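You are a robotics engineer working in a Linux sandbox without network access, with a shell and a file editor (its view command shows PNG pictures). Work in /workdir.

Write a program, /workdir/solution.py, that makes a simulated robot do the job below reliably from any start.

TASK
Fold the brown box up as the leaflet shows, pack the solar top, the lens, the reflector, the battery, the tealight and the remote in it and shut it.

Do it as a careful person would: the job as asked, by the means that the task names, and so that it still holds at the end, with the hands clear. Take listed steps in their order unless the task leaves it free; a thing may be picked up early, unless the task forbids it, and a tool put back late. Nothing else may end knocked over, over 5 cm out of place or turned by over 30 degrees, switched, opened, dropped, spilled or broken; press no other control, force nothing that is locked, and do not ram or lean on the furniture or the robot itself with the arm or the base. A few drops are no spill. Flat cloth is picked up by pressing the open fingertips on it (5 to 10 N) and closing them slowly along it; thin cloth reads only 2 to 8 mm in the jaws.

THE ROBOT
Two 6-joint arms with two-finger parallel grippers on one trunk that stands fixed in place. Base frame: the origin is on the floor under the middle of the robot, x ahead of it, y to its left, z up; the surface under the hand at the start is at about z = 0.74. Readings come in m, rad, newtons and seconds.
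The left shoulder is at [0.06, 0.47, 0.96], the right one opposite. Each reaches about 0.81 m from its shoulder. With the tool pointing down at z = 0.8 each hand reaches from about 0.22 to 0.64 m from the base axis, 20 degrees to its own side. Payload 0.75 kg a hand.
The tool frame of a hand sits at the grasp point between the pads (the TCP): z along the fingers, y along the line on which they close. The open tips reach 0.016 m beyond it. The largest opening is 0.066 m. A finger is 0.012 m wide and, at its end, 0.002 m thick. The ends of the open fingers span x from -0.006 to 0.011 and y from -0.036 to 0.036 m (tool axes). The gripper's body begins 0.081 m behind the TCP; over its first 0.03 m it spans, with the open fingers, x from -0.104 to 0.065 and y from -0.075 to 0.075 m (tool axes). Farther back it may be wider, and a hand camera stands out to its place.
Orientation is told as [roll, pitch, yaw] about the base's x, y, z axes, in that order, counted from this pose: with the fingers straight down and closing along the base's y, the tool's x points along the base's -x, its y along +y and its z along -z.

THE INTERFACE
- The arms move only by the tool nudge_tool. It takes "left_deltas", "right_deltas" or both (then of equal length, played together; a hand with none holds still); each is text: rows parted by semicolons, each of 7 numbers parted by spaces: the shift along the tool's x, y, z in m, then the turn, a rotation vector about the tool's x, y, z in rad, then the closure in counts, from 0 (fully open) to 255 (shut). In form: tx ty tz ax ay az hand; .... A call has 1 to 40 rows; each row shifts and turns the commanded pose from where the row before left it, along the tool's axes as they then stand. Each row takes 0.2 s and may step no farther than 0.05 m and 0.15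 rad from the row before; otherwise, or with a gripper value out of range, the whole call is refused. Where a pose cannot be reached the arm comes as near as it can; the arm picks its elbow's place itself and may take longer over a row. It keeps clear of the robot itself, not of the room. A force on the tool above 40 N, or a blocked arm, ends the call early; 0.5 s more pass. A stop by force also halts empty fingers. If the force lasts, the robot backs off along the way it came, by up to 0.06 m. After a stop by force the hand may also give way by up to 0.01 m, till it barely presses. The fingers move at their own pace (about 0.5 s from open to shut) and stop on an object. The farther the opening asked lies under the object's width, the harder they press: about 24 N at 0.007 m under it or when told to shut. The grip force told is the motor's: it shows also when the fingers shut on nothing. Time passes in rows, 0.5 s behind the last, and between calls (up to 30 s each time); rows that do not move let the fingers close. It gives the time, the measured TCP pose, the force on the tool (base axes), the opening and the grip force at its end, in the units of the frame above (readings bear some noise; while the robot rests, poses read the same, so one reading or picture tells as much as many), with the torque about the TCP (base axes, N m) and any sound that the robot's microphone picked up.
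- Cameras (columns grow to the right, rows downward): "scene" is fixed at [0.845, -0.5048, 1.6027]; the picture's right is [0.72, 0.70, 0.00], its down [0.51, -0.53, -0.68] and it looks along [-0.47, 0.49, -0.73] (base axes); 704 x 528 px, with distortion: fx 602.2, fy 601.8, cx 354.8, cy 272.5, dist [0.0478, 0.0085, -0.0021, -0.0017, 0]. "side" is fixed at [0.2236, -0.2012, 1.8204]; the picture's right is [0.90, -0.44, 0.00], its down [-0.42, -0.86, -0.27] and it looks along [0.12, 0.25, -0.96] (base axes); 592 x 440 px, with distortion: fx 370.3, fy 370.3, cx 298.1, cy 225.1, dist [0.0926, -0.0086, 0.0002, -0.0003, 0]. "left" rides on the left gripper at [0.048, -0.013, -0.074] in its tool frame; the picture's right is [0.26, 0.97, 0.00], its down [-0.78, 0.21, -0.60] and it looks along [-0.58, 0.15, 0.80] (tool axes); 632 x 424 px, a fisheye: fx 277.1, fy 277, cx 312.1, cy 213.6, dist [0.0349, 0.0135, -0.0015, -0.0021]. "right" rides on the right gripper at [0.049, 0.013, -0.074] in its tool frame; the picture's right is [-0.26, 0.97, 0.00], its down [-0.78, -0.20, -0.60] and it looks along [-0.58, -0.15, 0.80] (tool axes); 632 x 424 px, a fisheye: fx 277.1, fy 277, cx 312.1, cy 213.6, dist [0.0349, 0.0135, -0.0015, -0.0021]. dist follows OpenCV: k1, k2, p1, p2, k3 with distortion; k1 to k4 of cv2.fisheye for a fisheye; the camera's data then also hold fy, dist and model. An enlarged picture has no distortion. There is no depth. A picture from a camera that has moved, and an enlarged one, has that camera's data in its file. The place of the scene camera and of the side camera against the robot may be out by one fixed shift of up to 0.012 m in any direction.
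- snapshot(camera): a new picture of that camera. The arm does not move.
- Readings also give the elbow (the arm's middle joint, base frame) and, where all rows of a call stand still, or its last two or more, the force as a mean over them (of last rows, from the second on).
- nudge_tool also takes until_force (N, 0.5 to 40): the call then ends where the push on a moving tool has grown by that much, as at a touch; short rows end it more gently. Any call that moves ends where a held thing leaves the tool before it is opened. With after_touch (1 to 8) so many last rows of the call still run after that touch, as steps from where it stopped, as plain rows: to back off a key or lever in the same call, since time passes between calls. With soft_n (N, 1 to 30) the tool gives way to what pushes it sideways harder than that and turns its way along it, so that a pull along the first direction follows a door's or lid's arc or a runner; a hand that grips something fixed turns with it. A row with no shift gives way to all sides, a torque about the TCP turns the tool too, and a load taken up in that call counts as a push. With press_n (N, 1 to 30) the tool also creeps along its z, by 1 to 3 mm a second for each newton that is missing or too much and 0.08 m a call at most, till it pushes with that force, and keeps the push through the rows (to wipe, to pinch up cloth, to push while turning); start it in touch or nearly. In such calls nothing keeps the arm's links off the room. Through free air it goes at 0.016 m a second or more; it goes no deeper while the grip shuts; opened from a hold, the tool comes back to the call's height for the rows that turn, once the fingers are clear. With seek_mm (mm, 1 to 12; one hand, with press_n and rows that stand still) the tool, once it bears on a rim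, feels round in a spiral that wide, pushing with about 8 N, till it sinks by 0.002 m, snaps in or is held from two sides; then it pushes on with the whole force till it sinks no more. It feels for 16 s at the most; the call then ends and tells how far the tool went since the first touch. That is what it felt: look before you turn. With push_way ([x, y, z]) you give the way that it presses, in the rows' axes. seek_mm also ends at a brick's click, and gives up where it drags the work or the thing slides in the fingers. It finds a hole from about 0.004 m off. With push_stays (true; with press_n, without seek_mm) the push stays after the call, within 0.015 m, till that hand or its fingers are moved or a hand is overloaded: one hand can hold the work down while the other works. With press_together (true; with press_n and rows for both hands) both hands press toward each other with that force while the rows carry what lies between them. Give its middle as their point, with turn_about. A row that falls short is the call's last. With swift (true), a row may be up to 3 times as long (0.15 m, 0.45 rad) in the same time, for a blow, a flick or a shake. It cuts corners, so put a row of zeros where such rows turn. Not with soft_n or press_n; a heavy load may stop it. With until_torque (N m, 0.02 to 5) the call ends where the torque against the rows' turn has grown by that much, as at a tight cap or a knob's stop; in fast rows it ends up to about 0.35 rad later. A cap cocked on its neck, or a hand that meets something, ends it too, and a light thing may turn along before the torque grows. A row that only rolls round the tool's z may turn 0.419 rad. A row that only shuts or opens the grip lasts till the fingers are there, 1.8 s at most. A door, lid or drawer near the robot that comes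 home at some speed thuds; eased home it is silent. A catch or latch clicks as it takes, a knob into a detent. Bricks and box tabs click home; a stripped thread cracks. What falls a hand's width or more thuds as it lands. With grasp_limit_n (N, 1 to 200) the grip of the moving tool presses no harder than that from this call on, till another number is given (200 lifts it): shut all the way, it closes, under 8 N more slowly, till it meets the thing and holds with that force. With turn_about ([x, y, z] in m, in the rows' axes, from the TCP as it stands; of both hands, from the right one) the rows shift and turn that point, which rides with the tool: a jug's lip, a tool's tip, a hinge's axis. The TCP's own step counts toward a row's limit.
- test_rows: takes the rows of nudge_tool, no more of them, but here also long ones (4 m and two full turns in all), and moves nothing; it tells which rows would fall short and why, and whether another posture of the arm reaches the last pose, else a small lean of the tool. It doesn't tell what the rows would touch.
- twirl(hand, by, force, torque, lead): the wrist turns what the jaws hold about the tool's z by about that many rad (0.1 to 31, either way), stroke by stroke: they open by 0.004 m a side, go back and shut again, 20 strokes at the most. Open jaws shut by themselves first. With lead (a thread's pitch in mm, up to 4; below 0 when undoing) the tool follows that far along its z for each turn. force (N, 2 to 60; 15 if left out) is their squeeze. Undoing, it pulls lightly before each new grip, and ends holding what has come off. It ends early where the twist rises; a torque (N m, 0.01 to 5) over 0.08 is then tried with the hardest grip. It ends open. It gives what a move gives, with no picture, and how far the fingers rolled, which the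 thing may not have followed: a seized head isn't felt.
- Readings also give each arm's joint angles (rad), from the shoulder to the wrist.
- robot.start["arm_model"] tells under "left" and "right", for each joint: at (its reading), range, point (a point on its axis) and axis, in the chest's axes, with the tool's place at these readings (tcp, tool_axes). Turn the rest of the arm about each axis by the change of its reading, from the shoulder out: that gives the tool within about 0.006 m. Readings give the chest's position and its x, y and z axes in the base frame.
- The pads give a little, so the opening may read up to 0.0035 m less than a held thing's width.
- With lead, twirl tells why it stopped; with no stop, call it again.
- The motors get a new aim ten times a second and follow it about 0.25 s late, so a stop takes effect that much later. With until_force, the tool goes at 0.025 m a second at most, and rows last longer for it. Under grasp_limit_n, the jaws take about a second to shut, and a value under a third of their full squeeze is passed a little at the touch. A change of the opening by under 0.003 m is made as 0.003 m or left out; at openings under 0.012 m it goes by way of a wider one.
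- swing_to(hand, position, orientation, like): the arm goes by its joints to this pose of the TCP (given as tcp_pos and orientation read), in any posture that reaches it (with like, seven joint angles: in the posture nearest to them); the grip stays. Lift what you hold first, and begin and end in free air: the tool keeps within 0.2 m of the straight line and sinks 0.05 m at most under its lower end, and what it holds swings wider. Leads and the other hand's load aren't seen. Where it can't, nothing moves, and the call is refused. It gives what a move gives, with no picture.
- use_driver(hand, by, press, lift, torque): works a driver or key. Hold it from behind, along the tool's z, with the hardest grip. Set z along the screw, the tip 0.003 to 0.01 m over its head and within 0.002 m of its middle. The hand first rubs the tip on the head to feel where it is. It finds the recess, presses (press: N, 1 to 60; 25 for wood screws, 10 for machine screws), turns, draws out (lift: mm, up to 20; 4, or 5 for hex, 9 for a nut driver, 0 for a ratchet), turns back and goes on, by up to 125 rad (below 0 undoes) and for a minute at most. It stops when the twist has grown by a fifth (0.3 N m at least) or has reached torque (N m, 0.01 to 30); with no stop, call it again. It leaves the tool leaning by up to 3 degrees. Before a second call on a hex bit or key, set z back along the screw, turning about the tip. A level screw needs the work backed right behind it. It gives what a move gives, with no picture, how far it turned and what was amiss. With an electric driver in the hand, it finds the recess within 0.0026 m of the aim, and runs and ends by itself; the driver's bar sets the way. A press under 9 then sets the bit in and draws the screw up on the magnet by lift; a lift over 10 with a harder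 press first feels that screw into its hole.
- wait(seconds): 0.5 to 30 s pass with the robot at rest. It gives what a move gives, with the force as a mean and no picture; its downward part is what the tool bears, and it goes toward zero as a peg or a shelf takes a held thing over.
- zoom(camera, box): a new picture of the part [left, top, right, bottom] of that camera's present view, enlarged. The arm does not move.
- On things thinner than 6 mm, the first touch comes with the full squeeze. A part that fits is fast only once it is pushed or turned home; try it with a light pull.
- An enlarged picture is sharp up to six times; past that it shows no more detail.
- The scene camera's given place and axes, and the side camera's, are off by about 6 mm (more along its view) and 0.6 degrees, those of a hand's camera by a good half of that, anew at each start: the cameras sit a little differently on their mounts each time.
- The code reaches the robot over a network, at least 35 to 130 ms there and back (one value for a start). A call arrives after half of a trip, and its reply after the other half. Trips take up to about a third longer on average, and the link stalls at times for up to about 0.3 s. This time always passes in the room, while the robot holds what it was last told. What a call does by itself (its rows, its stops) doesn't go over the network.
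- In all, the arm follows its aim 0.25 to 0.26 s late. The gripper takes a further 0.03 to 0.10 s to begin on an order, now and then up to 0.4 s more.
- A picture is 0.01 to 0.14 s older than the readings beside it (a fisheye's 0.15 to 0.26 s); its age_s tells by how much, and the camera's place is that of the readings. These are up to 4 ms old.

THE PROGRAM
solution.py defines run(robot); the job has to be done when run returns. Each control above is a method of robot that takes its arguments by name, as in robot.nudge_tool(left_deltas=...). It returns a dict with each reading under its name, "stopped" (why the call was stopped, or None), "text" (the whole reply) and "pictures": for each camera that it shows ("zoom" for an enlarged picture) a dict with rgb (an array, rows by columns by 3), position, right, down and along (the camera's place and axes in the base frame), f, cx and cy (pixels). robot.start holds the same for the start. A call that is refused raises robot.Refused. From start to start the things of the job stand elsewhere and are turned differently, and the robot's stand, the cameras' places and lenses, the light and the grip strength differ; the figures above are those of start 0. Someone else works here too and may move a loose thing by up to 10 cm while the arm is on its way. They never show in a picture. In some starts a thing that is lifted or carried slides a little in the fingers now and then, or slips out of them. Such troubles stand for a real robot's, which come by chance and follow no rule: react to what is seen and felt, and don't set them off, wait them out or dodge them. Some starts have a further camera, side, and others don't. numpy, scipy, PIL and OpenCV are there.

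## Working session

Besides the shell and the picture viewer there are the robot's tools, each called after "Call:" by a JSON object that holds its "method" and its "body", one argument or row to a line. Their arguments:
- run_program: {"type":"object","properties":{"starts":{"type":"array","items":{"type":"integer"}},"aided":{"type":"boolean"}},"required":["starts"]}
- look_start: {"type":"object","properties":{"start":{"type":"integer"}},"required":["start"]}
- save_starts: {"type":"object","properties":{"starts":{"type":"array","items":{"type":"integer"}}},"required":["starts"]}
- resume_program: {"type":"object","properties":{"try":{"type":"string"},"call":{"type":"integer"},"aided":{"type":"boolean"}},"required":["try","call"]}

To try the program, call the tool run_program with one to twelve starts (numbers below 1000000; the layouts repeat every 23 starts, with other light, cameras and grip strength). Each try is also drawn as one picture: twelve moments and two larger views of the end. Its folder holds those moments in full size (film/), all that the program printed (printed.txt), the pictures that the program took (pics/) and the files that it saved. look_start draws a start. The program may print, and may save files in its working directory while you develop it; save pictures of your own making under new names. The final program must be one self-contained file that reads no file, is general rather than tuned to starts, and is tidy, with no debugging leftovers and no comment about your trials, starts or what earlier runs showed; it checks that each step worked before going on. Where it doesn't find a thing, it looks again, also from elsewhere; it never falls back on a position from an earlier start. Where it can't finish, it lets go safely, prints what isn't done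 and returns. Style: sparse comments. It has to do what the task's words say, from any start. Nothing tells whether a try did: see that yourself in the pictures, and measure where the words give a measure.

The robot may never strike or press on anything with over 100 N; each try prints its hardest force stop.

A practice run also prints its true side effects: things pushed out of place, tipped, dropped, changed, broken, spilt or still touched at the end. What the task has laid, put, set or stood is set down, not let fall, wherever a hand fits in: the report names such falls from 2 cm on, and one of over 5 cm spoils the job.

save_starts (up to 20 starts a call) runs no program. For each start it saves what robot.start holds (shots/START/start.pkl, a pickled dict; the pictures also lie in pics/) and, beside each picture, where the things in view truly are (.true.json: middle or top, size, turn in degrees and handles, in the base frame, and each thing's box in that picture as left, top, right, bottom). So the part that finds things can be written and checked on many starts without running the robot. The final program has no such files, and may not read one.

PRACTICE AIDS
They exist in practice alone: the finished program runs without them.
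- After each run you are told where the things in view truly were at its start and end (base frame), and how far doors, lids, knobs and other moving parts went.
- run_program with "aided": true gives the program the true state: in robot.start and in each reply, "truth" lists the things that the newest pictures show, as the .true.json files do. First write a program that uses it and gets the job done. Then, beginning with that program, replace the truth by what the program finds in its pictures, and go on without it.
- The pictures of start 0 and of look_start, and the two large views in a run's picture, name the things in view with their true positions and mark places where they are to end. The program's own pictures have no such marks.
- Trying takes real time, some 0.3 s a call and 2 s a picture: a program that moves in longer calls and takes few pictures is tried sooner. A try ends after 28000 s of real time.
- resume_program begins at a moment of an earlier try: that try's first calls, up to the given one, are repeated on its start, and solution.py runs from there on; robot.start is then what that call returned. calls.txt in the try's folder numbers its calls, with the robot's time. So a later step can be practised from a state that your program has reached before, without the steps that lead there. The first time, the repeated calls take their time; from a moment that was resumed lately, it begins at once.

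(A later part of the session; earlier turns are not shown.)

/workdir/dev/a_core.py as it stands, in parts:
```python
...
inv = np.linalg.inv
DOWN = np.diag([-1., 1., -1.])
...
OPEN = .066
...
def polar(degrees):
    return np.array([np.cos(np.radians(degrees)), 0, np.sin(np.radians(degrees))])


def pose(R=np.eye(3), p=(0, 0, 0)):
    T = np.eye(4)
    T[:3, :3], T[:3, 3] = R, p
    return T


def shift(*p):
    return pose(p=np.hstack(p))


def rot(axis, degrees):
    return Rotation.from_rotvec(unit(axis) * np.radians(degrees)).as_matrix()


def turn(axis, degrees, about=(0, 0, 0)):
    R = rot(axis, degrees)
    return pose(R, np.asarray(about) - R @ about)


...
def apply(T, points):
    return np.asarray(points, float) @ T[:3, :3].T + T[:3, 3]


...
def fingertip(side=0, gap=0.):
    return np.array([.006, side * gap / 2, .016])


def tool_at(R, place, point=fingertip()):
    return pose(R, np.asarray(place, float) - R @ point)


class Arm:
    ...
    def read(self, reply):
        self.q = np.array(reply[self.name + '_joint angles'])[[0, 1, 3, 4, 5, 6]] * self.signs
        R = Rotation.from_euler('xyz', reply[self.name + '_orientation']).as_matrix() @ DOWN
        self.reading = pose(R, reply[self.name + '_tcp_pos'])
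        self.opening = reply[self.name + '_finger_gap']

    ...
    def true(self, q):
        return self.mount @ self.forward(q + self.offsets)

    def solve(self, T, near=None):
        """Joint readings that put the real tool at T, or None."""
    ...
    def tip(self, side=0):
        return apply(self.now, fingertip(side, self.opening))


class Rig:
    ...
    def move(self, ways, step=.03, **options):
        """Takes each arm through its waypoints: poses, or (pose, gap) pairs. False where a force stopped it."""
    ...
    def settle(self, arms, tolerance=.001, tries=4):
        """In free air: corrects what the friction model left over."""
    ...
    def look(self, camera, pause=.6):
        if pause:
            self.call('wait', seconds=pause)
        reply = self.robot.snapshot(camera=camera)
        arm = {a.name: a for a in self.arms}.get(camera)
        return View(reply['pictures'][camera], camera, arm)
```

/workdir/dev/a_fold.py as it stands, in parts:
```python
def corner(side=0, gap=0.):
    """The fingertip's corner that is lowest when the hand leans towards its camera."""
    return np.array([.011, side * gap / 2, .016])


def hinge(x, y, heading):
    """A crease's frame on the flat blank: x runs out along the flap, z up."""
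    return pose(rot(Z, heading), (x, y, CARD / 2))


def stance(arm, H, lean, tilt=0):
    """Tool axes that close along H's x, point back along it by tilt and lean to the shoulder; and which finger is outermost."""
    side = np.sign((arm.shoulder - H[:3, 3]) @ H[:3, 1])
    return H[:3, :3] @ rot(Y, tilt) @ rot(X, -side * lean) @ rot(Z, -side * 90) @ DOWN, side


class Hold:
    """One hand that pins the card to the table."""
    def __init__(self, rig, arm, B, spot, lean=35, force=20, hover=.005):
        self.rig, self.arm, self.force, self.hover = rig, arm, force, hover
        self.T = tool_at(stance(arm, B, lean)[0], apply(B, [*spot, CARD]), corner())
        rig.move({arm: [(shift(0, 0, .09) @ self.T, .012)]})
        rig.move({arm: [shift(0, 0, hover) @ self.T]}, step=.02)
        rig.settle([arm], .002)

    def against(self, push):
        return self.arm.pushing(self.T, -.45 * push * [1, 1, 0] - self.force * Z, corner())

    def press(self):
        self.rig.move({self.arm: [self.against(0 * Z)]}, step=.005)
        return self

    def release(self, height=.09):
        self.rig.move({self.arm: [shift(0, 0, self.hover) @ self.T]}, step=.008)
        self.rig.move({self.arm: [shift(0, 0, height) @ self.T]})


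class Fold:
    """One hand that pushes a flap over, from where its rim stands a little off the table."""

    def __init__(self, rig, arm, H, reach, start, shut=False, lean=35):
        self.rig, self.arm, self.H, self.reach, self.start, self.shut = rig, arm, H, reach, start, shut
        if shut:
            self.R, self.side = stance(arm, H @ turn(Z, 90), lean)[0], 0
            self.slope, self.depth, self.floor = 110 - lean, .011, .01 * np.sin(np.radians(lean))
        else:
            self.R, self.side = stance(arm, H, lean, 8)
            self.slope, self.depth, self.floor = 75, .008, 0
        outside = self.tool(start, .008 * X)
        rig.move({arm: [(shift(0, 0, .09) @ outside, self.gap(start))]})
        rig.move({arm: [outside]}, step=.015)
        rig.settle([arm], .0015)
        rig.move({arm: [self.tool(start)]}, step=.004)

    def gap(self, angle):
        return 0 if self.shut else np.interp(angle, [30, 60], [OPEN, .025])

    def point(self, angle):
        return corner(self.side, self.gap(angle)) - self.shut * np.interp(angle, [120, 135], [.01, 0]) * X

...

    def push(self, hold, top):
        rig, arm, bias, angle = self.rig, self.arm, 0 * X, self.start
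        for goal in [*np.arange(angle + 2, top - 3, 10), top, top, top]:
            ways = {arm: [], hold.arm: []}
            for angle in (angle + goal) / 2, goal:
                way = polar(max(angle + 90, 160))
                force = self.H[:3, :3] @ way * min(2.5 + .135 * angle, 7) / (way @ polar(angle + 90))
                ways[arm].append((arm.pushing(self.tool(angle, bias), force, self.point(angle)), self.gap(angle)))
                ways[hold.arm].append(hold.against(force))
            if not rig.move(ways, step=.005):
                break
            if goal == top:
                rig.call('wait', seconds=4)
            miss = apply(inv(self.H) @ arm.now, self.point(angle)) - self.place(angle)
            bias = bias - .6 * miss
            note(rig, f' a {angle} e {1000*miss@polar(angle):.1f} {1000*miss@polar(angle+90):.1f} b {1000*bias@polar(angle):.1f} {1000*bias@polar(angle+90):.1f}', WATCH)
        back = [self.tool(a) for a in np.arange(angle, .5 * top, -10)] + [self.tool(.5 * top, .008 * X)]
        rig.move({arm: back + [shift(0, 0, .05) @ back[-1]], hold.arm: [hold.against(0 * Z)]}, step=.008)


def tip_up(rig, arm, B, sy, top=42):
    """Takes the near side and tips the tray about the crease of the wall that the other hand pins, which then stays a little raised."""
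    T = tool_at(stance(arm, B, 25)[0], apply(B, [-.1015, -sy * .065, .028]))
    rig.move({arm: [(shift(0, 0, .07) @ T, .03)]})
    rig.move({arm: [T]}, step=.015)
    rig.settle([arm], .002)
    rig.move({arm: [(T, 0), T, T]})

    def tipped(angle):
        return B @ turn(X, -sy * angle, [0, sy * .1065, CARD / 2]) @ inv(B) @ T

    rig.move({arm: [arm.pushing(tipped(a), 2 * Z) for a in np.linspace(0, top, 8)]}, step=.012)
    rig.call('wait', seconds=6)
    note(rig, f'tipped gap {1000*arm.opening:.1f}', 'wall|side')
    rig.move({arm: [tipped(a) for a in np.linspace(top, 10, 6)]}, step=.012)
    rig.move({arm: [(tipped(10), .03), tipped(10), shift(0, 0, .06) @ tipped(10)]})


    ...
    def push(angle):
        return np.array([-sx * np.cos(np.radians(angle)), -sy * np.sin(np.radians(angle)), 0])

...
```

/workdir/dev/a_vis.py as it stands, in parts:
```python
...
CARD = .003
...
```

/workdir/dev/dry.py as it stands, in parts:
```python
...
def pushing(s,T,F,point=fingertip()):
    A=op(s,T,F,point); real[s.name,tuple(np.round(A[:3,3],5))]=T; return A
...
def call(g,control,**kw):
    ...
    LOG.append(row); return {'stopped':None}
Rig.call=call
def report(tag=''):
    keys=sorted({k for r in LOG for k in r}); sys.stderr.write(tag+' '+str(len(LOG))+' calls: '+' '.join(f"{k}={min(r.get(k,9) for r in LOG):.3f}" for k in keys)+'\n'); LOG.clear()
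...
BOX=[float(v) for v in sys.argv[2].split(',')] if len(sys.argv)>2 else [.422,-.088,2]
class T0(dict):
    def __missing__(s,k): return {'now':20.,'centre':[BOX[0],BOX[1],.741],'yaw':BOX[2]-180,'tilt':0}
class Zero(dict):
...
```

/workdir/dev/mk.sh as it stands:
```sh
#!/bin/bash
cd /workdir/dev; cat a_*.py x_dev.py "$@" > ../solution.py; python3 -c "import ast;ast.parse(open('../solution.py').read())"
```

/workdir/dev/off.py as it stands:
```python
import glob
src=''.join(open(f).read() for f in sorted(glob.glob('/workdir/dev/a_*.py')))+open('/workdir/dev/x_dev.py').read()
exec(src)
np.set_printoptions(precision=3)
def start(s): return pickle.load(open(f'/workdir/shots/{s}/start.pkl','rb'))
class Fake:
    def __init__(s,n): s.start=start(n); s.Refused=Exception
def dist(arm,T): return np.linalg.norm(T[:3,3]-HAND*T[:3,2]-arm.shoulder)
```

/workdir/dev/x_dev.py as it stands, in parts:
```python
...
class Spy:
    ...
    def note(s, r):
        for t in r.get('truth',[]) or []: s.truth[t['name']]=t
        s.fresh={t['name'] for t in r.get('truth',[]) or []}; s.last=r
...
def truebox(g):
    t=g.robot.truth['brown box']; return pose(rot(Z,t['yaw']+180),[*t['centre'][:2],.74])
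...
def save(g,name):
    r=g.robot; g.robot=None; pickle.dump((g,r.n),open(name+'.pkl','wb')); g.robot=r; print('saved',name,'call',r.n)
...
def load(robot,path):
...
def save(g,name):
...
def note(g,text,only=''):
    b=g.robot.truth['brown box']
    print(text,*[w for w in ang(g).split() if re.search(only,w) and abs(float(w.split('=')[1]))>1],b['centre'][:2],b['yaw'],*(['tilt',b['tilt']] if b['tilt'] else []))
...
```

```bash
cd /workdir
cd dev; python3 - <<'E'
s=open('a_fold.py').read()
s=s.replace('''    def __init__(self, rig, arm, H, reach, start, shut=False, lean=35):
        self.rig, self.arm, self.H, self.reach, self.start, self.shut = rig, arm, H, reach, start, shut
        if shut:
            self.R, self.side = stance(arm, H @ turn(Z, 90), lean)[0], 0
            self.slope, self.depth, self.floor = 110 - lean, .011, .01 * np.sin(np.radians(lean))
        else:
            self.R, self.side = stance(arm, H, lean, 8)
            self.slope, self.depth, self.floor = 75, .008, 0
        outside = self.tool(start, .008 * X)
''','''    def __init__(self, rig, arm, H, reach, start, lean=35, tilt=8):
        self.rig, self.arm, self.H, self.reach, self.start = rig, arm, H, reach, start
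        self.R, self.side = stance(arm, H, lean, tilt)
        self.slope, self.depth, self.floor = 83 - tilt, .008 if tilt < 20 else .01, 0
        outside = self.tool(start, (.008 if tilt < 20 else .02) * X)
''')
s=s.replace("return 0 if self.shut else np.interp(angle, [30, 60], [OPEN, .025])","return np.interp(angle, [30, 60], [OPEN, .025])")
s=s.replace("return corner(self.side, self.gap(angle)) - self.shut * np.interp(angle, [120, 135], [.01, 0]) * X","return corner(self.side, self.gap(angle))")
s=s.replace("way = polar(max(angle + 90, 160))\n                force = self.H[:3, :3] @ way * min(2.5 + .135 * angle, 7)","way = polar(max(angle + 90, self.slope + 85))\n                force = self.H[:3, :3] @ way * (min(2.5 + .135 * angle, 7) if self.slope > 60 else 7)")
s=s.replace("    def push(self, hold, top):","    def push(self, hold, top, dwell=4):").replace("                rig.call('wait', seconds=4)\n            miss = apply(inv(self.H)","                rig.call('wait', seconds=dwell)\n            miss = apply(inv(self.H)")
s+='''

def carry(rig, arm, B, G):
    """Takes the tray by its near side and slides it to G."""
    T = tool_at(stance(arm, B, 25)[0], apply(B, [-.1015, .03, .026]))
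    rig.move({arm: [(shift(0, 0, .07) @ T, .03)]})
    rig.move({arm: [T]}, step=.015)
    rig.settle([arm], .002)
    rig.move({arm: [(T, 0), T, T]})
    T = G @ inv(B) @ T
    rig.move({arm: [T]}, step=.008)
    rig.settle([arm], .002)
    rig.move({arm: [(T, .03), T, shift(0, 0, .07) @ T]})


def raise_wing(rig, arm, hold, B, sx, top=45):
    """Slips a finger under the far end of a wing while the lid stands off the table, and bends the wing up as the lid is pinned."""
    R, lower = stance(arm, B @ hinge(0, 0, -90), 15 * (sx > 0), 45)
    point = fingertip(lower, OPEN)

    def place(angle):
        x, _, z = .033 * polar(angle)
        return np.array([sx * (.098 + x + .0086), -.331, z - .006])

    def tool(angle, off=0 * X):
        return tool_at(R, apply(B, place(angle) + off), point)

    rig.move({arm: [(shift(0, 0, .09) @ tool(16, -.07 * Y), OPEN)]})
    rig.move({arm: [tool(16, -.07 * Y + .003 * Z), tool(16)]}, step=.015)
    rig.settle([arm], .0015)
    note(rig, f' under {1000*apply(inv(B) @ arm.now, point)}', WATCH)
    bias, angle = 0 * X, 16
    for goal in 16, 26, 36, top, top:
        ways = {arm: [], hold.arm: []}
        for angle in (angle + goal) / 2, goal:
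            force = B[:3, :3] @ (9 * polar(angle + 90) * [sx, 0, 1] + 5 * Y)
            ways[arm].append(arm.pushing(tool(angle, bias), force, point))
            ways[hold.arm].append(hold.against(force))
        rig.move(ways, step=.004)
        if goal == top:
            rig.call('wait', seconds=2)
        miss = apply(inv(B) @ arm.now, point) - place(angle)
        bias = bias - .6 * miss
        note(rig, f' w {angle} e {1000*miss}', WATCH)
    rig.move({arm: [tool(20), tool(20, -.03 * Y), tool(20, .06 * Z - .04 * Y)], hold.arm: [hold.against(0 * Z)]}, step=.008)
'''
open('a_fold.py','w').write(s)
open('a_pack.py','w').write('''

ITEMS = {'solar top': ((.052, .052, .020), (.04, -.058)), 'lens': ((.051, .051, .022), (-.04, -.058)),
         'reflector': ((.044, .044, .025), (.04, -.002)), 'battery': ((.052, .034, .017), (-.04, .003)),
         'tealight': ((.038, .038, .026), (-.04, .058)), 'remote': ((.058, .034, .016), (.04, .056))}


def grasps(arm, name, P, Q):
    """Poses that take the item at P and set it down at Q (frames under the item, x along it), the plainest first."""
    length, width, height = ITEMS[name][0]
    found = []
    for lean in 5, 15, 22, 30, 38:
        held = tool_at(rot(Y, lean) @ rot(Z, 180) @ DOWN, [0, 0, max(.4 * height, .004 + .005 * np.sin(np.radians(lean)))])
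        for spin in range(0, 360, 180 if length > width else 15):
            take, put = P @ turn(Z, spin) @ held, Q @ held
            joints = [arm.solve(shift(0, 0, z) @ T) for T in (take, put) for z in (-.01, .07)]
            if all(q is not None and q[1] < 1.1 for q in joints):
                found.append((lean + 10 * np.abs(joints[0] - joints[2])[3:].max(), take, put))
    return [grasp[1:] for grasp in sorted(found, key=lambda grasp: grasp[0])]


def pack(rig, arm, name, P, B):
    (length, width, height), slot = ITEMS[name]
    take, put = grasps(arm, name, P, B @ pose(rot(Z, 90), (*slot, CARD)))[0]
    up = shift(0, 0, .075)
    rig.move({arm: [(up @ take, min(OPEN, width + .02))]})
    rig.move({arm: [shift(0, 0, .03) @ take]}, step=.02)
    rig.settle([arm], .002)
    rig.move({arm: [take]}, step=.01)
    rig.settle([arm], .002)
    rig.move({arm: [(take, 0), take, take]})
    rig.move({arm: [up @ take, up @ put]}, step=.02)
    rig.move({arm: [shift(0, 0, .03) @ put]}, step=.015)
    rig.settle([arm], .002)
    rig.move({arm: [put, arm.pushing(put, -2 * Z)]}, step=.008)
    held = arm.opening
    rig.move({arm: [(put, held + .01), put, put, up @ put]}, step=.015)
    t = rig.robot.truth[name]; print(name, 1000*held, 1000*apply(inv(truebox(rig)), t['centre']), t['tilt'])  # note(
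''')
E
cat >> x_dev.py <<'E'
def trueitem(g,n):
    t=g.robot.truth[n]; return pose(rot(Z,t['yaw']),[*t['centre'][:2],.74])
E
python3 - <<'E'
import json,glob
for f in sorted(glob.glob('/workdir/shots/7/pics/*scene*.true.json')):
    for t in json.load(open(f)):
        if t['name'] in('battery','remote','lens'): print(t)
E
cat > x18.py <<'E'
WATCH='bwall|lid'
def run(robot):
    g=load(robot,'038_start7/seated'); L,R=g.left,g.right; g.call('wait',seconds=.5)
    B=truebox(g); Rm,o=stance(L,B@hinge(0,.1,180),-5,28); T=tool_at(Rm,apply(B,[0,.0995,.053]))
    g.move({L:[(shift(0,0,.04)@T,0),shift(0,0,.006)@T]}); g.settle([L],.002); g.move({L:[L.pushing(T,-15*Z)]*2},step=.004); g.move({L:[shift(0,0,.005)@T,shift(0,0,.06)@T]},step=.01); note(g,'seat','fwall|top|inner')
    B=truebox(g); hold=Hold(g,R,B,(0,-.14),35,20).press(); tip_up(g,L,B,-1,45); hold.release(); note(g,'tip',WATCH)
    g.move({R:[pose(R.goal[:3,:3],[.35,-.35,.95])]})
    carry(g,L,truebox(g),shift(.39,.02,.74)); note(g,'carried',WATCH); save(g,'tray')
    g.look('scene')
    for n in ITEMS: pack(g,L,n,trueitem(g,n),truebox(g))
    carry(g,L,truebox(g),shift(.385,.165,.74)); note(g,'carried',WATCH); save(g,'packed')
    B=truebox(g); hold=Hold(g,L,B,(.035,-.27),45,20,.015); note(g,'hover',WATCH)
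    raise_wing(g,R,hold,B,1); note(g,'raised',WATCH); save(g,'wing')
E
sed -i "s/def __missing__(s,k): return {'now'/def __missing__(s,k):\n        if k in ITEMS: return {'centre':{'solar top':[.328,.237,.75],'lens':[.311,.319,.75],'reflector':[.423,.219,.75],'battery':[.46,.361,.75],'tealight':[.532,.234,.75],'remote':[.632,.242,.75]}[k],'yaw':10,'tilt':0}\n        return {'now'/" dry.py
cat >> dry.py <<'E'
E
python3 - <<'E'
s=open('/workdir/dev/dry.py').read()
s=s.replace("ol=load","oc=carry\ndef carry(g,a,B,G):\n    oc(g,a,B,G); BOX[:]=[G[0,3],G[1,3],np.degrees(np.arctan2(G[1,0],G[0,0]))]\nol=load")
open('/workdir/dev/dry.py','w').write(s)
E
python3 dry.py x18.py .408,-.1,-1
```

```text
Traceback (most recent call last):
  File "<stdin>", line 4, in <module>
TypeError: string indices must be integers, not 'str'
end 10 calls: hands=0.017 l.bodyz=0.085 l.fingerz=0.032 l.joint=0.260 l.leaflet=0.226 l.q4=0.518 l.reach=0.044 l.xmin=0.232 r.bodyz=0.046 r.fingerz=0.008 r.joint=0.600 r.leaflet=0.161 r.q4=0.627 r.reach=0.134 r.xmin=0.328
Traceback (most recent call last):
  File "/workdir/dev/dry.py", line 54, in <module>
    with contextlib.redirect_stdout(io.StringIO()): run(Fake(7))
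                                                    ~~~^^^^^^^^^
  File "<string>", line 6, in run
  File "<string>", line 329, in tip_up
  File "/workdir/dev/dry.py", line 22, in pushing
    A=op(s,T,F,point); real[s.name,tuple(np.round(A[:3,3],5))]=T; return A
  File "<string>", line 139, in pushing
Trouble: the left hand cannot reach [ 0.307 -0.082  0.87 ]
```

```bash
cd /workdir/dev; python3 - <<'E'
import json,glob
f=sorted(glob.glob('/workdir/shots/7/pics/*scene*.true.json'))[0]
d=json.load(open(f)); d=d if isinstance(d,list) else [v for v in d.values() if isinstance(v,list)][0]
for t in d:
    if t['name'] in('battery','remote','lens'): print(t)
s=open('x18.py').read()
s=s.replace("    carry(g,L,truebox(g),shift(.39,.02,.74)); note(g,'carried',WATCH); save(g,'tray')","    save(g,'tray')")
s=s.replace("    B=truebox(g); hold=Hold(g,R,B,(0,-.14)","    g.move({R:[pose(R.goal[:3,:3],[.4,-.2,.88])]}); carry(g,L,truebox(g),shift(.39,.02,.74)); note(g,'carried',WATCH)\n    B=truebox(g); hold=Hold(g,R,B,(0,-.14)")
open('x18.py','w').write(s)
E
python3 dry.py x18.py .408,-.1,-1
```

```text
{'name': 'lens', 'centre': [0.311, 0.319, 0.751], 'size': [0.051, 0.051, 0.022], 'yaw': 13.0, 'tilt': 0, 'foot_top_z': [0.74, 0.762], 'box': [292, 181, 297, 197]}
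{'name': 'battery', 'centre': [0.46, 0.361, 0.748], 'size': [0.052, 0.034, 0.017], 'yaw': 7.0, 'tilt': 0, 'foot_top_z': [0.74, 0.757], 'box': [326, 158, 347, 173]}
{'name': 'remote', 'centre': [0.632, 0.242, 0.748], 'size': [0.058, 0.034, 0.016], 'yaw': 14.0, 'tilt': 0, 'foot_top_z': [0.74, 0.756], 'box': [402, 170, 427, 188]}tray 23 calls: hands=0.017 l.bodyz=0.083 l.fingerz=0.030 l.joint=0.260 l.leaflet=0.226 l.q4=0.328 l.reach=0.010 l.xmin=0.212 r.bodyz=0.046 r.fingerz=0.008 r.joint=0.522 r.leaflet=0.176 r.q4=0.538 r.reach=0.134 r.xmin=0.314
end 1 calls: hands=0.326 l.bodyz=0.189 l.fingerz=0.123 l.joint=0.872 l.q4=0.743 l.reach=0.178 r.bodyz=0.233 r.fingerz=0.196 r.joint=0.876 r.q4=1.140 r.reach=0.275
Traceback (most recent call last):
  File "/workdir/dev/dry.py", line 54, in <module>
    with contextlib.redirect_stdout(io.StringIO()): run(Fake(7))
                                                    ~~~^^^^^^^^^
  File "<string>", line 10, in run
  File "<string>", line 229, in look
  File "<string>", line 629, in f
AttributeError: 'Fake' object has no attribute 'snapshot'
```

```bash
cd /workdir/dev; python3 - <<'E'
s=open('a_fold.py').read()
s=s.replace("apply(B, [-.1015, -sy * .065, .028]))","apply(B, [-.1015, -sy * .055, .028]))")
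s=s.replace("        return B @ turn(X, -sy * angle, [0, sy * .1065, CARD / 2]) @ inv(B) @ T\n","""        tip = apply(B @ turn(X, -sy * angle, [0, sy * .1065, CARD / 2]) @ inv(B) @ T, fingertip())
        return tool_at(rot(B[:3, 0], -.65 * sy * angle) @ T[:3, :3], tip)
""")
open('a_fold.py','w').write(s)
s=open('dry.py').read()
s=s.replace("Rig.call=call","Rig.call=call\nRig.look=lambda *a,**k: None")
open('dry.py','w').write(s)
E
python3 dry.py x18.py .408,-.1,-1; ./mk.sh x18.py
```

```text
tray 23 calls: hands=0.017 l.bodyz=0.083 l.fingerz=0.030 l.joint=0.260 l.leaflet=0.226 l.q4=0.335 l.reach=0.044 l.xmin=0.212 r.bodyz=0.046 r.fingerz=0.008 r.joint=0.522 r.leaflet=0.176 r.q4=0.538 r.reach=0.134 r.xmin=0.314
packed 53 calls: hands=0.200 l.bodyz=0.069 l.fingerz=0.012 l.joint=0.177 l.leaflet=-0.034 l.q4=0.268 l.reach=0.023 l.xmin=0.207 r.bodyz=0.233 r.fingerz=0.196 r.joint=0.876 r.q4=1.140 r.reach=0.275
wing 12 calls: hands=0.046 l.bodyz=0.028 l.fingerz=0.007 l.joint=0.069 l.leaflet=0.139 l.q4=0.537 l.reach=0.040 l.xmin=0.344 r.bodyz=0.030 r.fingerz=0.004 r.joint=0.437 r.leaflet=0.055 r.q4=0.562 r.reach=0.148 r.xmin=0.429
```

Call:
{"method": "resume_program", "body": {
  "try": "038_start7",
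  "call": 317,
  "aided": true
}}

```text
start 7: the program ran to its end; ended at 793 s after 153 calls; force stops 0; side effects: spares box lid is still touched; picture: runs/039_start7/film.png
truly, at the start (base frame, m): brown box middle [0.462, -0.051, 0.741], turned -179.0 degrees; solar top middle [0.328, 0.237, 0.75], turned 12.0 degrees; brown box inside top [0.462, -0.053, 0.743], turned -179.0 degrees; lens middle [0.311, 0.319, 0.751], turned 13.0 degrees; reflector middle [0.423, 0.219, 0.752], turned 0.0 degrees; battery middle [0.46, 0.361, 0.748], turned 7.0 degrees; tealight middle [0.532, 0.234, 0.753], turned 45.0 degrees; remote middle [0.632, 0.242, 0.748], turned 14.0 degrees; brown box right front ear middle [0.332, 0.079, 0.741], turned to -0.0 degrees (shut 90.0, open 0.0); brown box right side middle [0.335, -0.054, 0.741], turned to 0.0 degrees (shut 90.0, open 0.0); brown box inner wall middle [0.458, 0.138, 0.741], turned to 0.0 degrees (shut 90.0, open 0.0); brown box wall top middle [0.459, 0.11, 0.741], turned to -0.0 degrees (shut 90.0, open 0.0); brown box front wall middle [0.459, 0.081, 0.741], turned to -0.0 degrees (shut 90.0, open 0.0); brown box right back ear middle [0.337, -0.185, 0.741], turned to 0.0 degrees (shut 90.0, open 0.0); brown box left front ear middle [0.586, 0.084, 0.741], turned to -0.0 degrees (shut 90.0, open 0.0); brown box back wall middle [0.464, -0.184, 0.741], turned to -0.0 degrees (shut 90.0, open 0.0)
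truly, at the end (base frame, m): brown box middle [0.385, 0.164, 0.742], turned 179.0 degrees; solar top middle [0.423, 0.107, 0.753], turned 0.0 degrees; brown box inside top [0.385, 0.163, 0.743], turned 179.0 degrees; lens middle [0.343, 0.11, 0.754], turned 14.0 degrees; reflector middle [0.423, 0.163, 0.755], turned -1.0 degrees; battery middle [0.344, 0.169, 0.752], turned -91.0 degrees; tealight middle [0.345, 0.225, 0.756], turned 14.0 degrees; remote middle [0.428, 0.223, 0.751], turned -91.0 degrees; brown box lid middle [0.382, -0.095, 0.741], turned to 0.0 degrees (shut 90.0, open 0.0); brown box left lid wing middle [0.498, -0.099, 0.749], turned to 22.7 degrees (shut 90.0, open 0.0); brown box lid flap middle [0.381, -0.217, 0.742], turned to 0.6 degrees (shut 90.0, open 0.0); brown box back wall middle [0.384, 0.032, 0.741], turned to -0.0 degrees (shut 90.0, open 0.0); brown box right lid wing middle [0.265, -0.097, 0.742], turned to 0.9 degrees (shut 90.0, open 0.0); brown box left back ear middle [0.457, 0.06, 0.767], turned to 88.6 degrees (shut 90.0, open 0.0); brown box right back ear middle [0.311, 0.062, 0.767], turned to 90.1 degrees (shut 90.0, open 0.0); leaflet middle [0.739, -0.095, 0.873], turned -90.0 degrees
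truly, parts that move: brown box right front ear turns from 90 (shut) to 0 (open) degrees: -0 at the start, -0 to -0 on the way, -0 at the end; brown box right side turns from 90 (shut) to 0 (open) degrees: 0 at the start, 0 to 90.9 on the way, 89.7 at the end; brown box inner wall turns from 90 (shut) to 0 (open) degrees: 0 at the start, 0 to 102.5 on the way, 90.3 at the end; brown box wall top turns from 90 (shut) to 0 (open) degrees: -0 at the start, -0 to 89.1 on the way, 88.9 at the end; brown box front wall turns from 90 (shut) to 0 (open) degrees: -0 at the start, -0 to 90.4 on the way, 89.4 at the end; brown box right back ear turns from 90 (shut) to 0 (open) degrees: 0 at the start, 0 to 90.8 on the way, 90.1 at the end; brown box left front ear turns from 90 (shut) to 0 (open) degrees: -0 at the start, -0 to -0 on the way, -0 at the end; brown box back wall turns from 90 (shut) to 0 (open) degrees: -0 at the start, -1.3 to 42.8 on the way, -0 at the end
seat walltop=89.1 innerwall=90.1 fwall=89.4 [0.408, -0.1] 179.0
carried [0.391, 0.02] -180.0
tipped gap 2.0 walltop=89.0 innerwall=90.2 fwall=89.4 Nside=89.5 bwall=42.8 [0.391, -0.009] -180.0 tilt 44
tip bwall=11.0 lid=-1.6 [0.391, 0.021] -180.0
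saved tray call 355
solar top 49.0 [ 40. -58.  13.] 0
lens 47.9 [-42. -56.  14.] 0
reflector 42.3 [39. -2. 15.] 0
battery 32.800000000000004 [-41.   4.  11.] 0
tealight 35.3 [-40.  60.  16.] 0
remote 32.800000000000004 [43. 60. 11.] 0
carried bwall=11.2 [0.386, 0.164] 179.0
saved packed call 452
hover bwall=8.1 lid=-3.4 [0.386, 0.164] 179.0
 under [ 138.8 -331.8    3.8] bwall=7.2 lid=-3.4 [0.386, 0.164] 179.0
 w 16 e [1.1 1.7 4.2] Flidwing=23.8 [0.383, 0.166] 180.0
 w 26 e [2.2 0.9 1.5] Flidwing=28.2 [0.383, 0.166] 180.0
 w 36 e [ 3.1 -0.1  1.6] Flidwing=34.9 [0.384, 0.166] 180.0
 w 45 e [ 2.2 -2.1  1.7] Flidwing=43.0 [0.385, 0.164] 179.0
 w 45 e [ 1.5 -2.4  1.2] Flidwing=43.5 [0.385, 0.164] 179.0
raised Flidwing=22.7 [0.385, 0.164] 179.0
saved wing call 470
```

```bash
cd /workdir
cd dev; python3 - <<'E'
s=open('a_fold.py').read()
s=s.replace('''def carry(rig, arm, B, G):
    """Takes the tray by its near side and slides it to G."""
    T = tool_at(stance(arm, B, 25)[0], apply(B, [-.1015, .03, .026]))
    rig.move({arm: [(shift(0, 0, .07) @ T, .03)]})
    rig.move({arm: [T]}, step=.015)
    rig.settle([arm], .002)
    rig.move({arm: [(T, 0), T, T]})
    T = G @ inv(B) @ T
    rig.move({arm: [T]}, step=.008)
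    rig.settle([arm], .002)
    rig.move({arm: [(T, .03), T, shift(0, 0, .07) @ T]})
''','''def take_side(rig, arm, B, y=.03):
    T = tool_at(stance(arm, B, 25)[0], apply(B, [-.1015, y, .028]))
    rig.move({arm: [(shift(0, 0, .07) @ T, .03)]})
    rig.move({arm: [T]}, step=.015)
    rig.settle([arm], .002)
    rig.move({arm: [(T, 0), T, T]})
    return T


def leave_side(rig, arm, T):
    rig.move({arm: [(T, .03), T, shift(0, 0, .07) @ T]})


def carry(rig, arm, B, G):
    """Takes the tray by its near side and slides it to G."""
    T = G @ inv(B) @ take_side(rig, arm, B)
    rig.move({arm: [T]}, step=.008)
    rig.settle([arm], .002)
    leave_side(rig, arm, T)
''')
s=s.replace('''    T = tool_at(stance(arm, B, 25)[0], apply(B, [-.1015, -sy * .055, .028]))
    rig.move({arm: [(shift(0, 0, .07) @ T, .03)]})
    rig.move({arm: [T]}, step=.015)
    rig.settle([arm], .002)
    rig.move({arm: [(T, 0), T, T]})
''','''    T = take_side(rig, arm, B, -sy * .055)
''')
s=s.replace("    rig.move({arm: [(tipped(10), .03), tipped(10), shift(0, 0, .06) @ tipped(10)]})","    leave_side(rig, arm, tipped(10))")
s+='''

def raise_lid(rig, B, start=9):
    """Holds the tray and lifts the lid by its end till the back wall stands, then lets it come back to where it rests."""
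    arm, H = rig.right, B @ hinge(-.05, -.1065, -90)
    R, lower = stance(arm, H, 10, 45)
    stages = np.array([(0, 0), (11, -1), (40, 10), (90, 10), (90, 25)])

    def gap(angle):
        return np.interp(angle, [50, 80], [OPEN, .01])

    def tool(angle, off=0 * X):
        wall = np.interp(angle, stages.sum(1), stages[:, 0])
        edge = .0515 * polar(wall) + .2025 * polar(angle) - CARD / 2 * polar(angle + 90)
        place = edge - np.interp(angle, [start, 40, 80], [.016, .016, .022]) * polar(max(angle, 38))
        return tool_at(R, apply(H, place + off), corner(lower, gap(angle)))

    held = take_side(rig, rig.left, B)
    rig.move({rig.left: [rig.left.pushing(held, -10 * Z)]}, step=.005)
    low = tool(start, -.015 * Z)
    rig.move({arm: [(shift(0, 0, .1) @ tool(start, .07 * X), OPEN)]})
    rig.move({arm: [tool(start, .07 * X - .015 * Z), low]}, step=.015)
    for angles in np.linspace(start, 60, 8), np.linspace(65, 115, 8):
        rig.move({arm: [(arm.pushing(tool(a), H[:3, :3] @ polar(a + 90) * 1.5), gap(a)) for a in angles]}, step=.012)
        note(rig, f' lid {angles[-1]}', WATCH)
    rig.call('wait', seconds=6)
    rig.move({arm: [tool(a) for a in np.linspace(115, 80, 5)] + [tool(80, .11 * X - .04 * Z)]}, step=.02)
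    leave_side(rig, rig.left, held)


def shut_lid(rig, B):
    """The right hand brings the lid down and backs the box, while the left hand stops it sliding and then tucks the flap in."""
    left, right = rig.arms
    H, F = B @ hinge(-.04, -.1065, -90), B @ hinge(0, 0, 90)
    stages = np.array([(45, 10), (90, 18), (90, 100)])

    def place(angle):
        wall = np.interp(angle, stages.sum(1), stages[:, 0])
        return .0515 * polar(wall) + .05 * polar(angle) - CARD / 2 * polar(angle + 90)

    def grip(angle):
        R, lower = stance(right, H, 15, np.interp(angle, [65, 120], [60, 30]))
        gap = np.interp(angle, [150, 160], [OPEN, .058])
        return R, corner(-lower, gap), gap

    def closer(angle, off=0 * X, push=0 * X):
        R, point, gap = grip(angle)
        force = H[:3, :3] @ polar(angle + 90) * np.interp(angle, [60, 108, 115], [0, 3.5, 7]) + push
        return right.pushing(tool_at(R, apply(H, place(angle) + off), point), force, point), gap

    def tucker(y, z, push=0):
        R, lower = stance(left, F, 0, 45)
        return left.pushing(tool_at(R, apply(F, [y, 0, z - CARD / 2])), -push * F[:3, 0])

    rig.move({left: [(tucker(.135, .11), 0)], right: [closer(58, .06 * polar(30))]})
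    rig.move({left: [tucker(.12, .042), tucker(.111, .04)], right: [closer(58, .01 * X), closer(58)]}, step=.012)
    bias, angle = 0 * X, 58
    for goal in 85, 110, 125, 135, 145, 155, 161, 161:
        angles = np.linspace(angle, goal, 4)[1:]
        rig.move({right: [closer(a, bias) for a in angles], left: [tucker(.11, .04, np.interp(a, [70, 115, 155], [0, 5, 0])) for a in angles]}, step=.008)
        angle = goal
        miss = apply(inv(H) @ right.now, grip(angle)[1]) - place(angle)
        bias = bias - .6 * miss
        note(rig, f' a {angle} e {1000*miss[[0,2]]}', WATCH)
    rig.move({left: [tucker(.15, .045), tucker(.15, .088), tucker(.125, .088)]}, step=.015)
    rig.settle([left], .002)
    for y, z, push, angle in (.112, .088, 3, 161), (.096, .086, 7, 161), (.083, .084, 9, 161), (.085, .07, 9, 165), (.087, .056, 9, 170), (.087, .053, 9, 173):
        rig.move({left: [tucker(y, z, push)], right: [closer(angle, bias, push * F[:3, 0])]}, step=.005)
        note(rig, f' t {y} {z} {1000*apply(inv(F), left.tip())}', WATCH)
    rig.move({left: [tucker(.11, .06), tucker(.13, .12)], right: [closer(174, bias)]}, step=.008)
    note(rig, ' out', WATCH)
    rig.move({right: [closer(150), (shift(0, -.05, .08) @ closer(150)[0], OPEN)]}, step=.015)
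    note(rig, ' off', WATCH)
    T = tool_at(stance(left, B, 15)[0], apply(B, [0, .07, .053]))
    rig.move({left: [shift(0, 0, .07) @ T, shift(0, 0, .03) @ T]})
    rig.move({left: [T, left.pushing(T, -12 * Z), left.pushing(T, -12 * Z)]}, step=.005)
    note(rig, ' pressed', WATCH)
    rig.move({left: [shift(0, 0, .1) @ T]}, step=.015)
'''
open('a_fold.py','w').write(s)
E
cat > x19.py <<'E'
WATCH='bwall|lid'
def run(robot):
    global note
    g=load(robot,'039_start7/wing'); L,R=g.left,g.right; g.call('wait',seconds=.5)
    loud=note; note=lambda g,t,o='': loud(g,t,o) if re.search(r' a (17|80|22)| w 45',t) or not t.startswith((' a',' w')) else 0
    B=truebox(g); hold=object.__new__(Hold); hold.rig,hold.arm,hold.force,hold.hover=g,L,20,.015; hold.T=tool_at(stance(L,B,45)[0],apply(B,[.035,-.27,CARD]),corner())
    Fold(g,R,B@hinge(.098,-.29,0),.041,20).push(hold,170); hold.release(.04); note(g,'far',WATCH); save(g,'w1')
    B=truebox(g); hold=Hold(g,L,B,(-.035,-.27),45,20,.015); raise_wing(g,R,hold,B,-1); note(g,'raised',WATCH)
    Fold(g,R,truebox(g)@hinge(-.098,-.29,180),.041,20).push(hold,170); hold.release(.04); note(g,'near',WATCH); save(g,'w2')
    B=truebox(g); hold=Hold(g,L,B,(0,-.28),45,20,.015)
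    Fold(g,R,B@hinge(0,-.3605,-90),.0425,12,10,40).push(hold,80,.5); hold.release(); note(g,'flap',WATCH); save(g,'flap')
    note=loud
    raise_lid(g,truebox(g)); note(g,'up',WATCH); save(g,'up')
    shut_lid(g,truebox(g)); g.call('wait',seconds=20); note(g,'shut',WATCH); save(g,'shut')
E
python3 dry.py x19.py .385,.164,-1; ./mk.sh x19.py
```

```text
w1 28 calls: hands=0.001 l.bodyz=-0.010 l.fingerz=-0.040 l.joint=0.067 l.leaflet=0.126 l.q4=0.544 l.reach=0.041 l.xmin=0.331 r.bodyz=0.053 r.fingerz=0.011 r.joint=0.332 r.leaflet=0.066 r.q4=0.625 r.reach=0.092 r.xmin=0.366
w2 39 calls: hands=0.001 l.bodyz=0.028 l.fingerz=0.007 l.joint=0.207 l.leaflet=0.213 l.q4=0.390 l.reach=0.083 l.xmin=0.270 r.bodyz=0.035 r.fingerz=0.005 r.joint=0.176 r.leaflet=0.153 r.q4=0.277 r.reach=0.104 r.xmin=0.178
flap 21 calls: hands=0.031 l.bodyz=0.028 l.fingerz=0.007 l.joint=0.119 l.leaflet=0.178 l.q4=0.476 l.reach=0.055 l.xmin=0.305 r.bodyz=0.040 r.fingerz=0.004 r.joint=0.719 r.leaflet=0.186 r.q4=0.295 r.reach=0.280 r.xmin=0.241
up 11 calls: hands=0.036 l.bodyz=0.085 l.fingerz=0.032 l.joint=0.709 l.leaflet=0.300 l.q4=0.318 l.reach=0.299 l.xmin=0.208 r.bodyz=0.045 r.fingerz=0.017 r.joint=0.567 r.leaflet=0.240 r.q4=0.464 r.reach=0.064 r.xmin=0.255
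shut 23 calls: hands=0.108 l.bodyz=0.048 l.fingerz=0.042 l.joint=0.721 l.leaflet=0.157 l.q4=0.605 l.reach=0.200 l.xmin=0.329 r.bodyz=0.028 r.fingerz=0.023 r.joint=0.389 r.leaflet=0.232 r.q4=0.273 r.reach=0.096 r.xmin=0.259
```

```bash
cd /workdir/dev; sed -i 's/,-.29,0),.041/,-.315,0),.041/; s/,-.29,180),.041/,-.315,180),.041/; s/(-.035,-.27)/(-.035,-.265)/' x19.py; sed -i 's/np.interp(angle, \[30, 60\], \[OPEN, .025\])/np.interp(angle, [30, 60, 110, 150], [OPEN, .025, .025, .014])/' a_fold.py; python3 dry.py x19.py .385,.164,-1 2>&1 | cut -c1-40; ./mk.sh x19.py
```

```text
w1 28 calls: hands=0.004 l.bodyz=-0.010 
w2 39 calls: hands=0.005 l.bodyz=0.028 l
flap 21 calls: hands=0.053 l.bodyz=0.028
up 11 calls: hands=0.036 l.bodyz=0.085 l
shut 23 calls: hands=0.108 l.bodyz=0.048
```

Call:
{"method": "resume_program", "body": {
  "try": "039_start7",
  "call": 470,
  "aided": true
}}

```text
start 7: the program ran to its end; ended at 1056 s after 139 calls; force stops 0; side effects: none; picture: runs/040_start7/film.png
truly, at the start (base frame, m): brown box middle [0.462, -0.051, 0.741], turned -179.0 degrees; solar top middle [0.328, 0.237, 0.75], turned 12.0 degrees; brown box inside top [0.462, -0.053, 0.743], turned -179.0 degrees; lens middle [0.311, 0.319, 0.751], turned 13.0 degrees; reflector middle [0.423, 0.219, 0.752], turned 0.0 degrees; battery middle [0.46, 0.361, 0.748], turned 7.0 degrees; tealight middle [0.532, 0.234, 0.753], turned 45.0 degrees; remote middle [0.632, 0.242, 0.748], turned 14.0 degrees; brown box right front ear middle [0.332, 0.079, 0.741], turned to -0.0 degrees (shut 90.0, open 0.0); brown box right side middle [0.335, -0.054, 0.741], turned to 0.0 degrees (shut 90.0, open 0.0); brown box inner wall middle [0.458, 0.138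, 0.741], turned to 0.0 degrees (shut 90.0, open 0.0); brown box wall top middle [0.459, 0.11, 0.741], turned to -0.0 degrees (shut 90.0, open 0.0); brown box front wall middle [0.459, 0.081, 0.741], turned to -0.0 degrees (shut 90.0, open 0.0); brown box right back ear middle [0.337, -0.185, 0.741], turned to 0.0 degrees (shut 90.0, open 0.0); brown box left front ear middle [0.586, 0.084, 0.741], turned to -0.0 degrees (shut 90.0, open 0.0); brown box back wall middle [0.464, -0.184, 0.741], turned to -0.0 degrees (shut 90.0, open 0.0)
truly, at the end (base frame, m): brown box middle [0.39, 0.163, 0.741], turned 179.0 degrees; solar top middle [0.427, 0.105, 0.753], turned -1.0 degrees; brown box inside top [0.39, 0.161, 0.743], turned 179.0 degrees; lens middle [0.347, 0.108, 0.754], turned 13.0 degrees; reflector middle [0.427, 0.16, 0.755], turned -1.0 degrees; battery middle [0.348, 0.167, 0.751], turned -91.0 degrees; tealight middle [0.349, 0.224, 0.756], turned 14.0 degrees; remote middle [0.432, 0.221, 0.751], turned -91.0 degrees; brown box wall top middle [0.391, 0.266, 0.793], turned to 88.6 degrees (shut 90.0, open 0.0); brown box right back ear middle [0.314, 0.052, 0.766], turned to 73.2 degrees (shut 90.0, open 0.0); brown box back wall middle [0.388, 0.03, 0.742], turned to 2.1 degrees (shut 90.0, open 0.0); brown box inner wall middle [0.391, 0.262, 0.768], turned to 90.6 degrees (shut 90.0, open 0.0); brown box front wall middle [0.391, 0.269, 0.767], turned to 89.5 degrees (shut 90.0, open 0.0); brown box left back ear middle [0.461, 0.058, 0.767], turned to 88.5 degrees (shut 90.0, open 0.0); brown box right front ear middle [0.32, 0.267, 0.766], turned to 89.6 degrees (shut 90.0, open 0.0); brown box lid middle [0.386, -0.097, 0.743], turned to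 -2.4 degrees (shut 90.0, open 0.0)
truly, parts that move: brown box right front ear turns from 90 (shut) to 0 (open) degrees: -0 at the start, -0 to 89.6 on the way, 89.6 at the end; brown box right side turns from 90 (shut) to 0 (open) degrees: 0 at the start, 0 to 91.5 on the way, 91.5 at the end; brown box inner wall turns from 90 (shut) to 0 (open) degrees: 0 at the start, 0 to 95.9 on the way, 90.6 at the end; brown box wall top turns from 90 (shut) to 0 (open) degrees: -0 at the start, -0 to 89.1 on the way, 88.6 at the end; brown box front wall turns from 90 (shut) to 0 (open) degrees: -0 at the start, -0 to 90.4 on the way, 89.5 at the end; brown box right back ear turns from 90 (shut) to 0 (open) degrees: 0 at the start, 0 to 90.8 on the way, 73.2 at the end; brown box left front ear turns from 90 (shut) to 0 (open) degrees: -0 at the start, -0 to 90 on the way, 89.6 at the end; brown box back wall turns from 90 (shut) to 0 (open) degrees: -0 at the start, -0.2 to 42.8 on the way, 2.1 at the end
 a 22 e -0.3 2.7 b 0.2 -1.6 Flidwing=33.3 [0.385, 0.165] 179.0
 a 170 e 1.1 1.5 b -0.2 -5.7 Flidwing=168.0 [0.385, 0.165] 179.0
 a 170 e 2.1 0.1 b -1.5 -5.7 Flidwing=165.4 [0.385, 0.165] 179.0
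 a 170 e 1.1 -0.6 b -2.2 -5.4 Flidwing=165.3 [0.385, 0.165] 179.0
far Flidwing=94.9 [0.385, 0.166] 179.0
saved w1 call 502
 under [-137.5 -331.     3.4] lid=-1.6 Flidwing=94.9 bwall=1.3 [0.388, 0.173] 178.0
 w 45 e [ 4.2 -0.1  0.9] Flidwing=94.9 [0.388, 0.173] 178.0
 w 45 e [0.2 0.  0.7] Flidwing=94.9 [0.388, 0.173] 178.0
raised Flidwing=94.9 [0.388, 0.173] 178.0
 a 22 e -10.3 10.8 b 6.2 -6.5 Flidwing=94.9 [0.388, 0.173] 178.0
 a 170 e -2.7 0.1 b 0.1 -4.6 Flidwing=94.9 [0.389, 0.171] 179.0
 a 170 e -1.0 0.7 b 0.7 -5.1 Flidwing=94.9 [0.389, 0.171] 179.0
 a 170 e -0.3 -0.4 b 0.9 -4.8 Flidwing=94.9 [0.389, 0.171] 179.0
near Flidwing=94.9 [0.389, 0.172] 178.0
saved w2 call 548
 a 80 e -2.2 -0.6 b -3.9 -12.5 Flidwing=94.9 [0.39, 0.172] 179.0
 a 80 e 0.1 0.7 b -3.9 -12.9 Flidwing=94.9 [0.39, 0.172] 179.0
 a 80 e 0.7 0.0 b -4.3 -12.9 Flidwing=94.9 [0.39, 0.172] 179.0
flap Flidwing=94.9 [0.39, 0.172] 179.0
saved flap call 573
 lid 60.0 [0.39, 0.172] 179.0
 lid 115.0 [0.39, 0.172] 179.0
up lid=-1.2 [0.39, 0.172] 179.0
saved up call 585
 a 85 e [-2.7 -1.8] lid=-2.1 bwall=1.7 [0.39, 0.167] 179.0
 a 110 e [-3.4  2.9] bwall=2.3 [0.39, 0.163] 179.0
 a 125 e [-1.9 -2.1] bwall=2.3 [0.39, 0.163] 179.0
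 a 135 e [ 2.5 -4.7] bwall=2.3 [0.39, 0.163] 179.0
 a 145 e [ 2.2 -5.1] bwall=2.3 [0.39, 0.163] 179.0
 a 155 e [ 3.7 -3.8] bwall=2.3 [0.39, 0.163] 179.0
 a 161 e [ 3.3 -3.4] bwall=2.3 [0.39, 0.163] 179.0
 a 161 e [ 0.8 -0.4] bwall=2.3 [0.39, 0.163] 179.0
 t 0.112 0.088 [109.    1.   88.8] bwall=2.3 [0.39, 0.163] 179.0
 t 0.096 0.086 [87.9  3.3 88.9] bwall=2.3 [0.39, 0.163] 179.0
 t 0.083 0.084 [72.5  3.6 87.9] bwall=2.3 [0.39, 0.163] 179.0
 t 0.085 0.07 [74.7  4.5 74.1] bwall=2.3 [0.39, 0.163] 179.0
 t 0.087 0.056 [76.3  7.9 58.5] bwall=2.3 [0.39, 0.163] 179.0
 t 0.087 0.053 [76.3  8.6 56.2] bwall=2.3 [0.39, 0.163] 179.0
 out bwall=2.3 [0.39, 0.163] 179.0
 off lid=-2.4 bwall=2.1 [0.39, 0.163] 179.0
 pressed bwall=2.1 [0.39, 0.163] 179.0
shut lid=-2.4 bwall=2.1 [0.39, 0.163] 179.0
saved shut call 609
```

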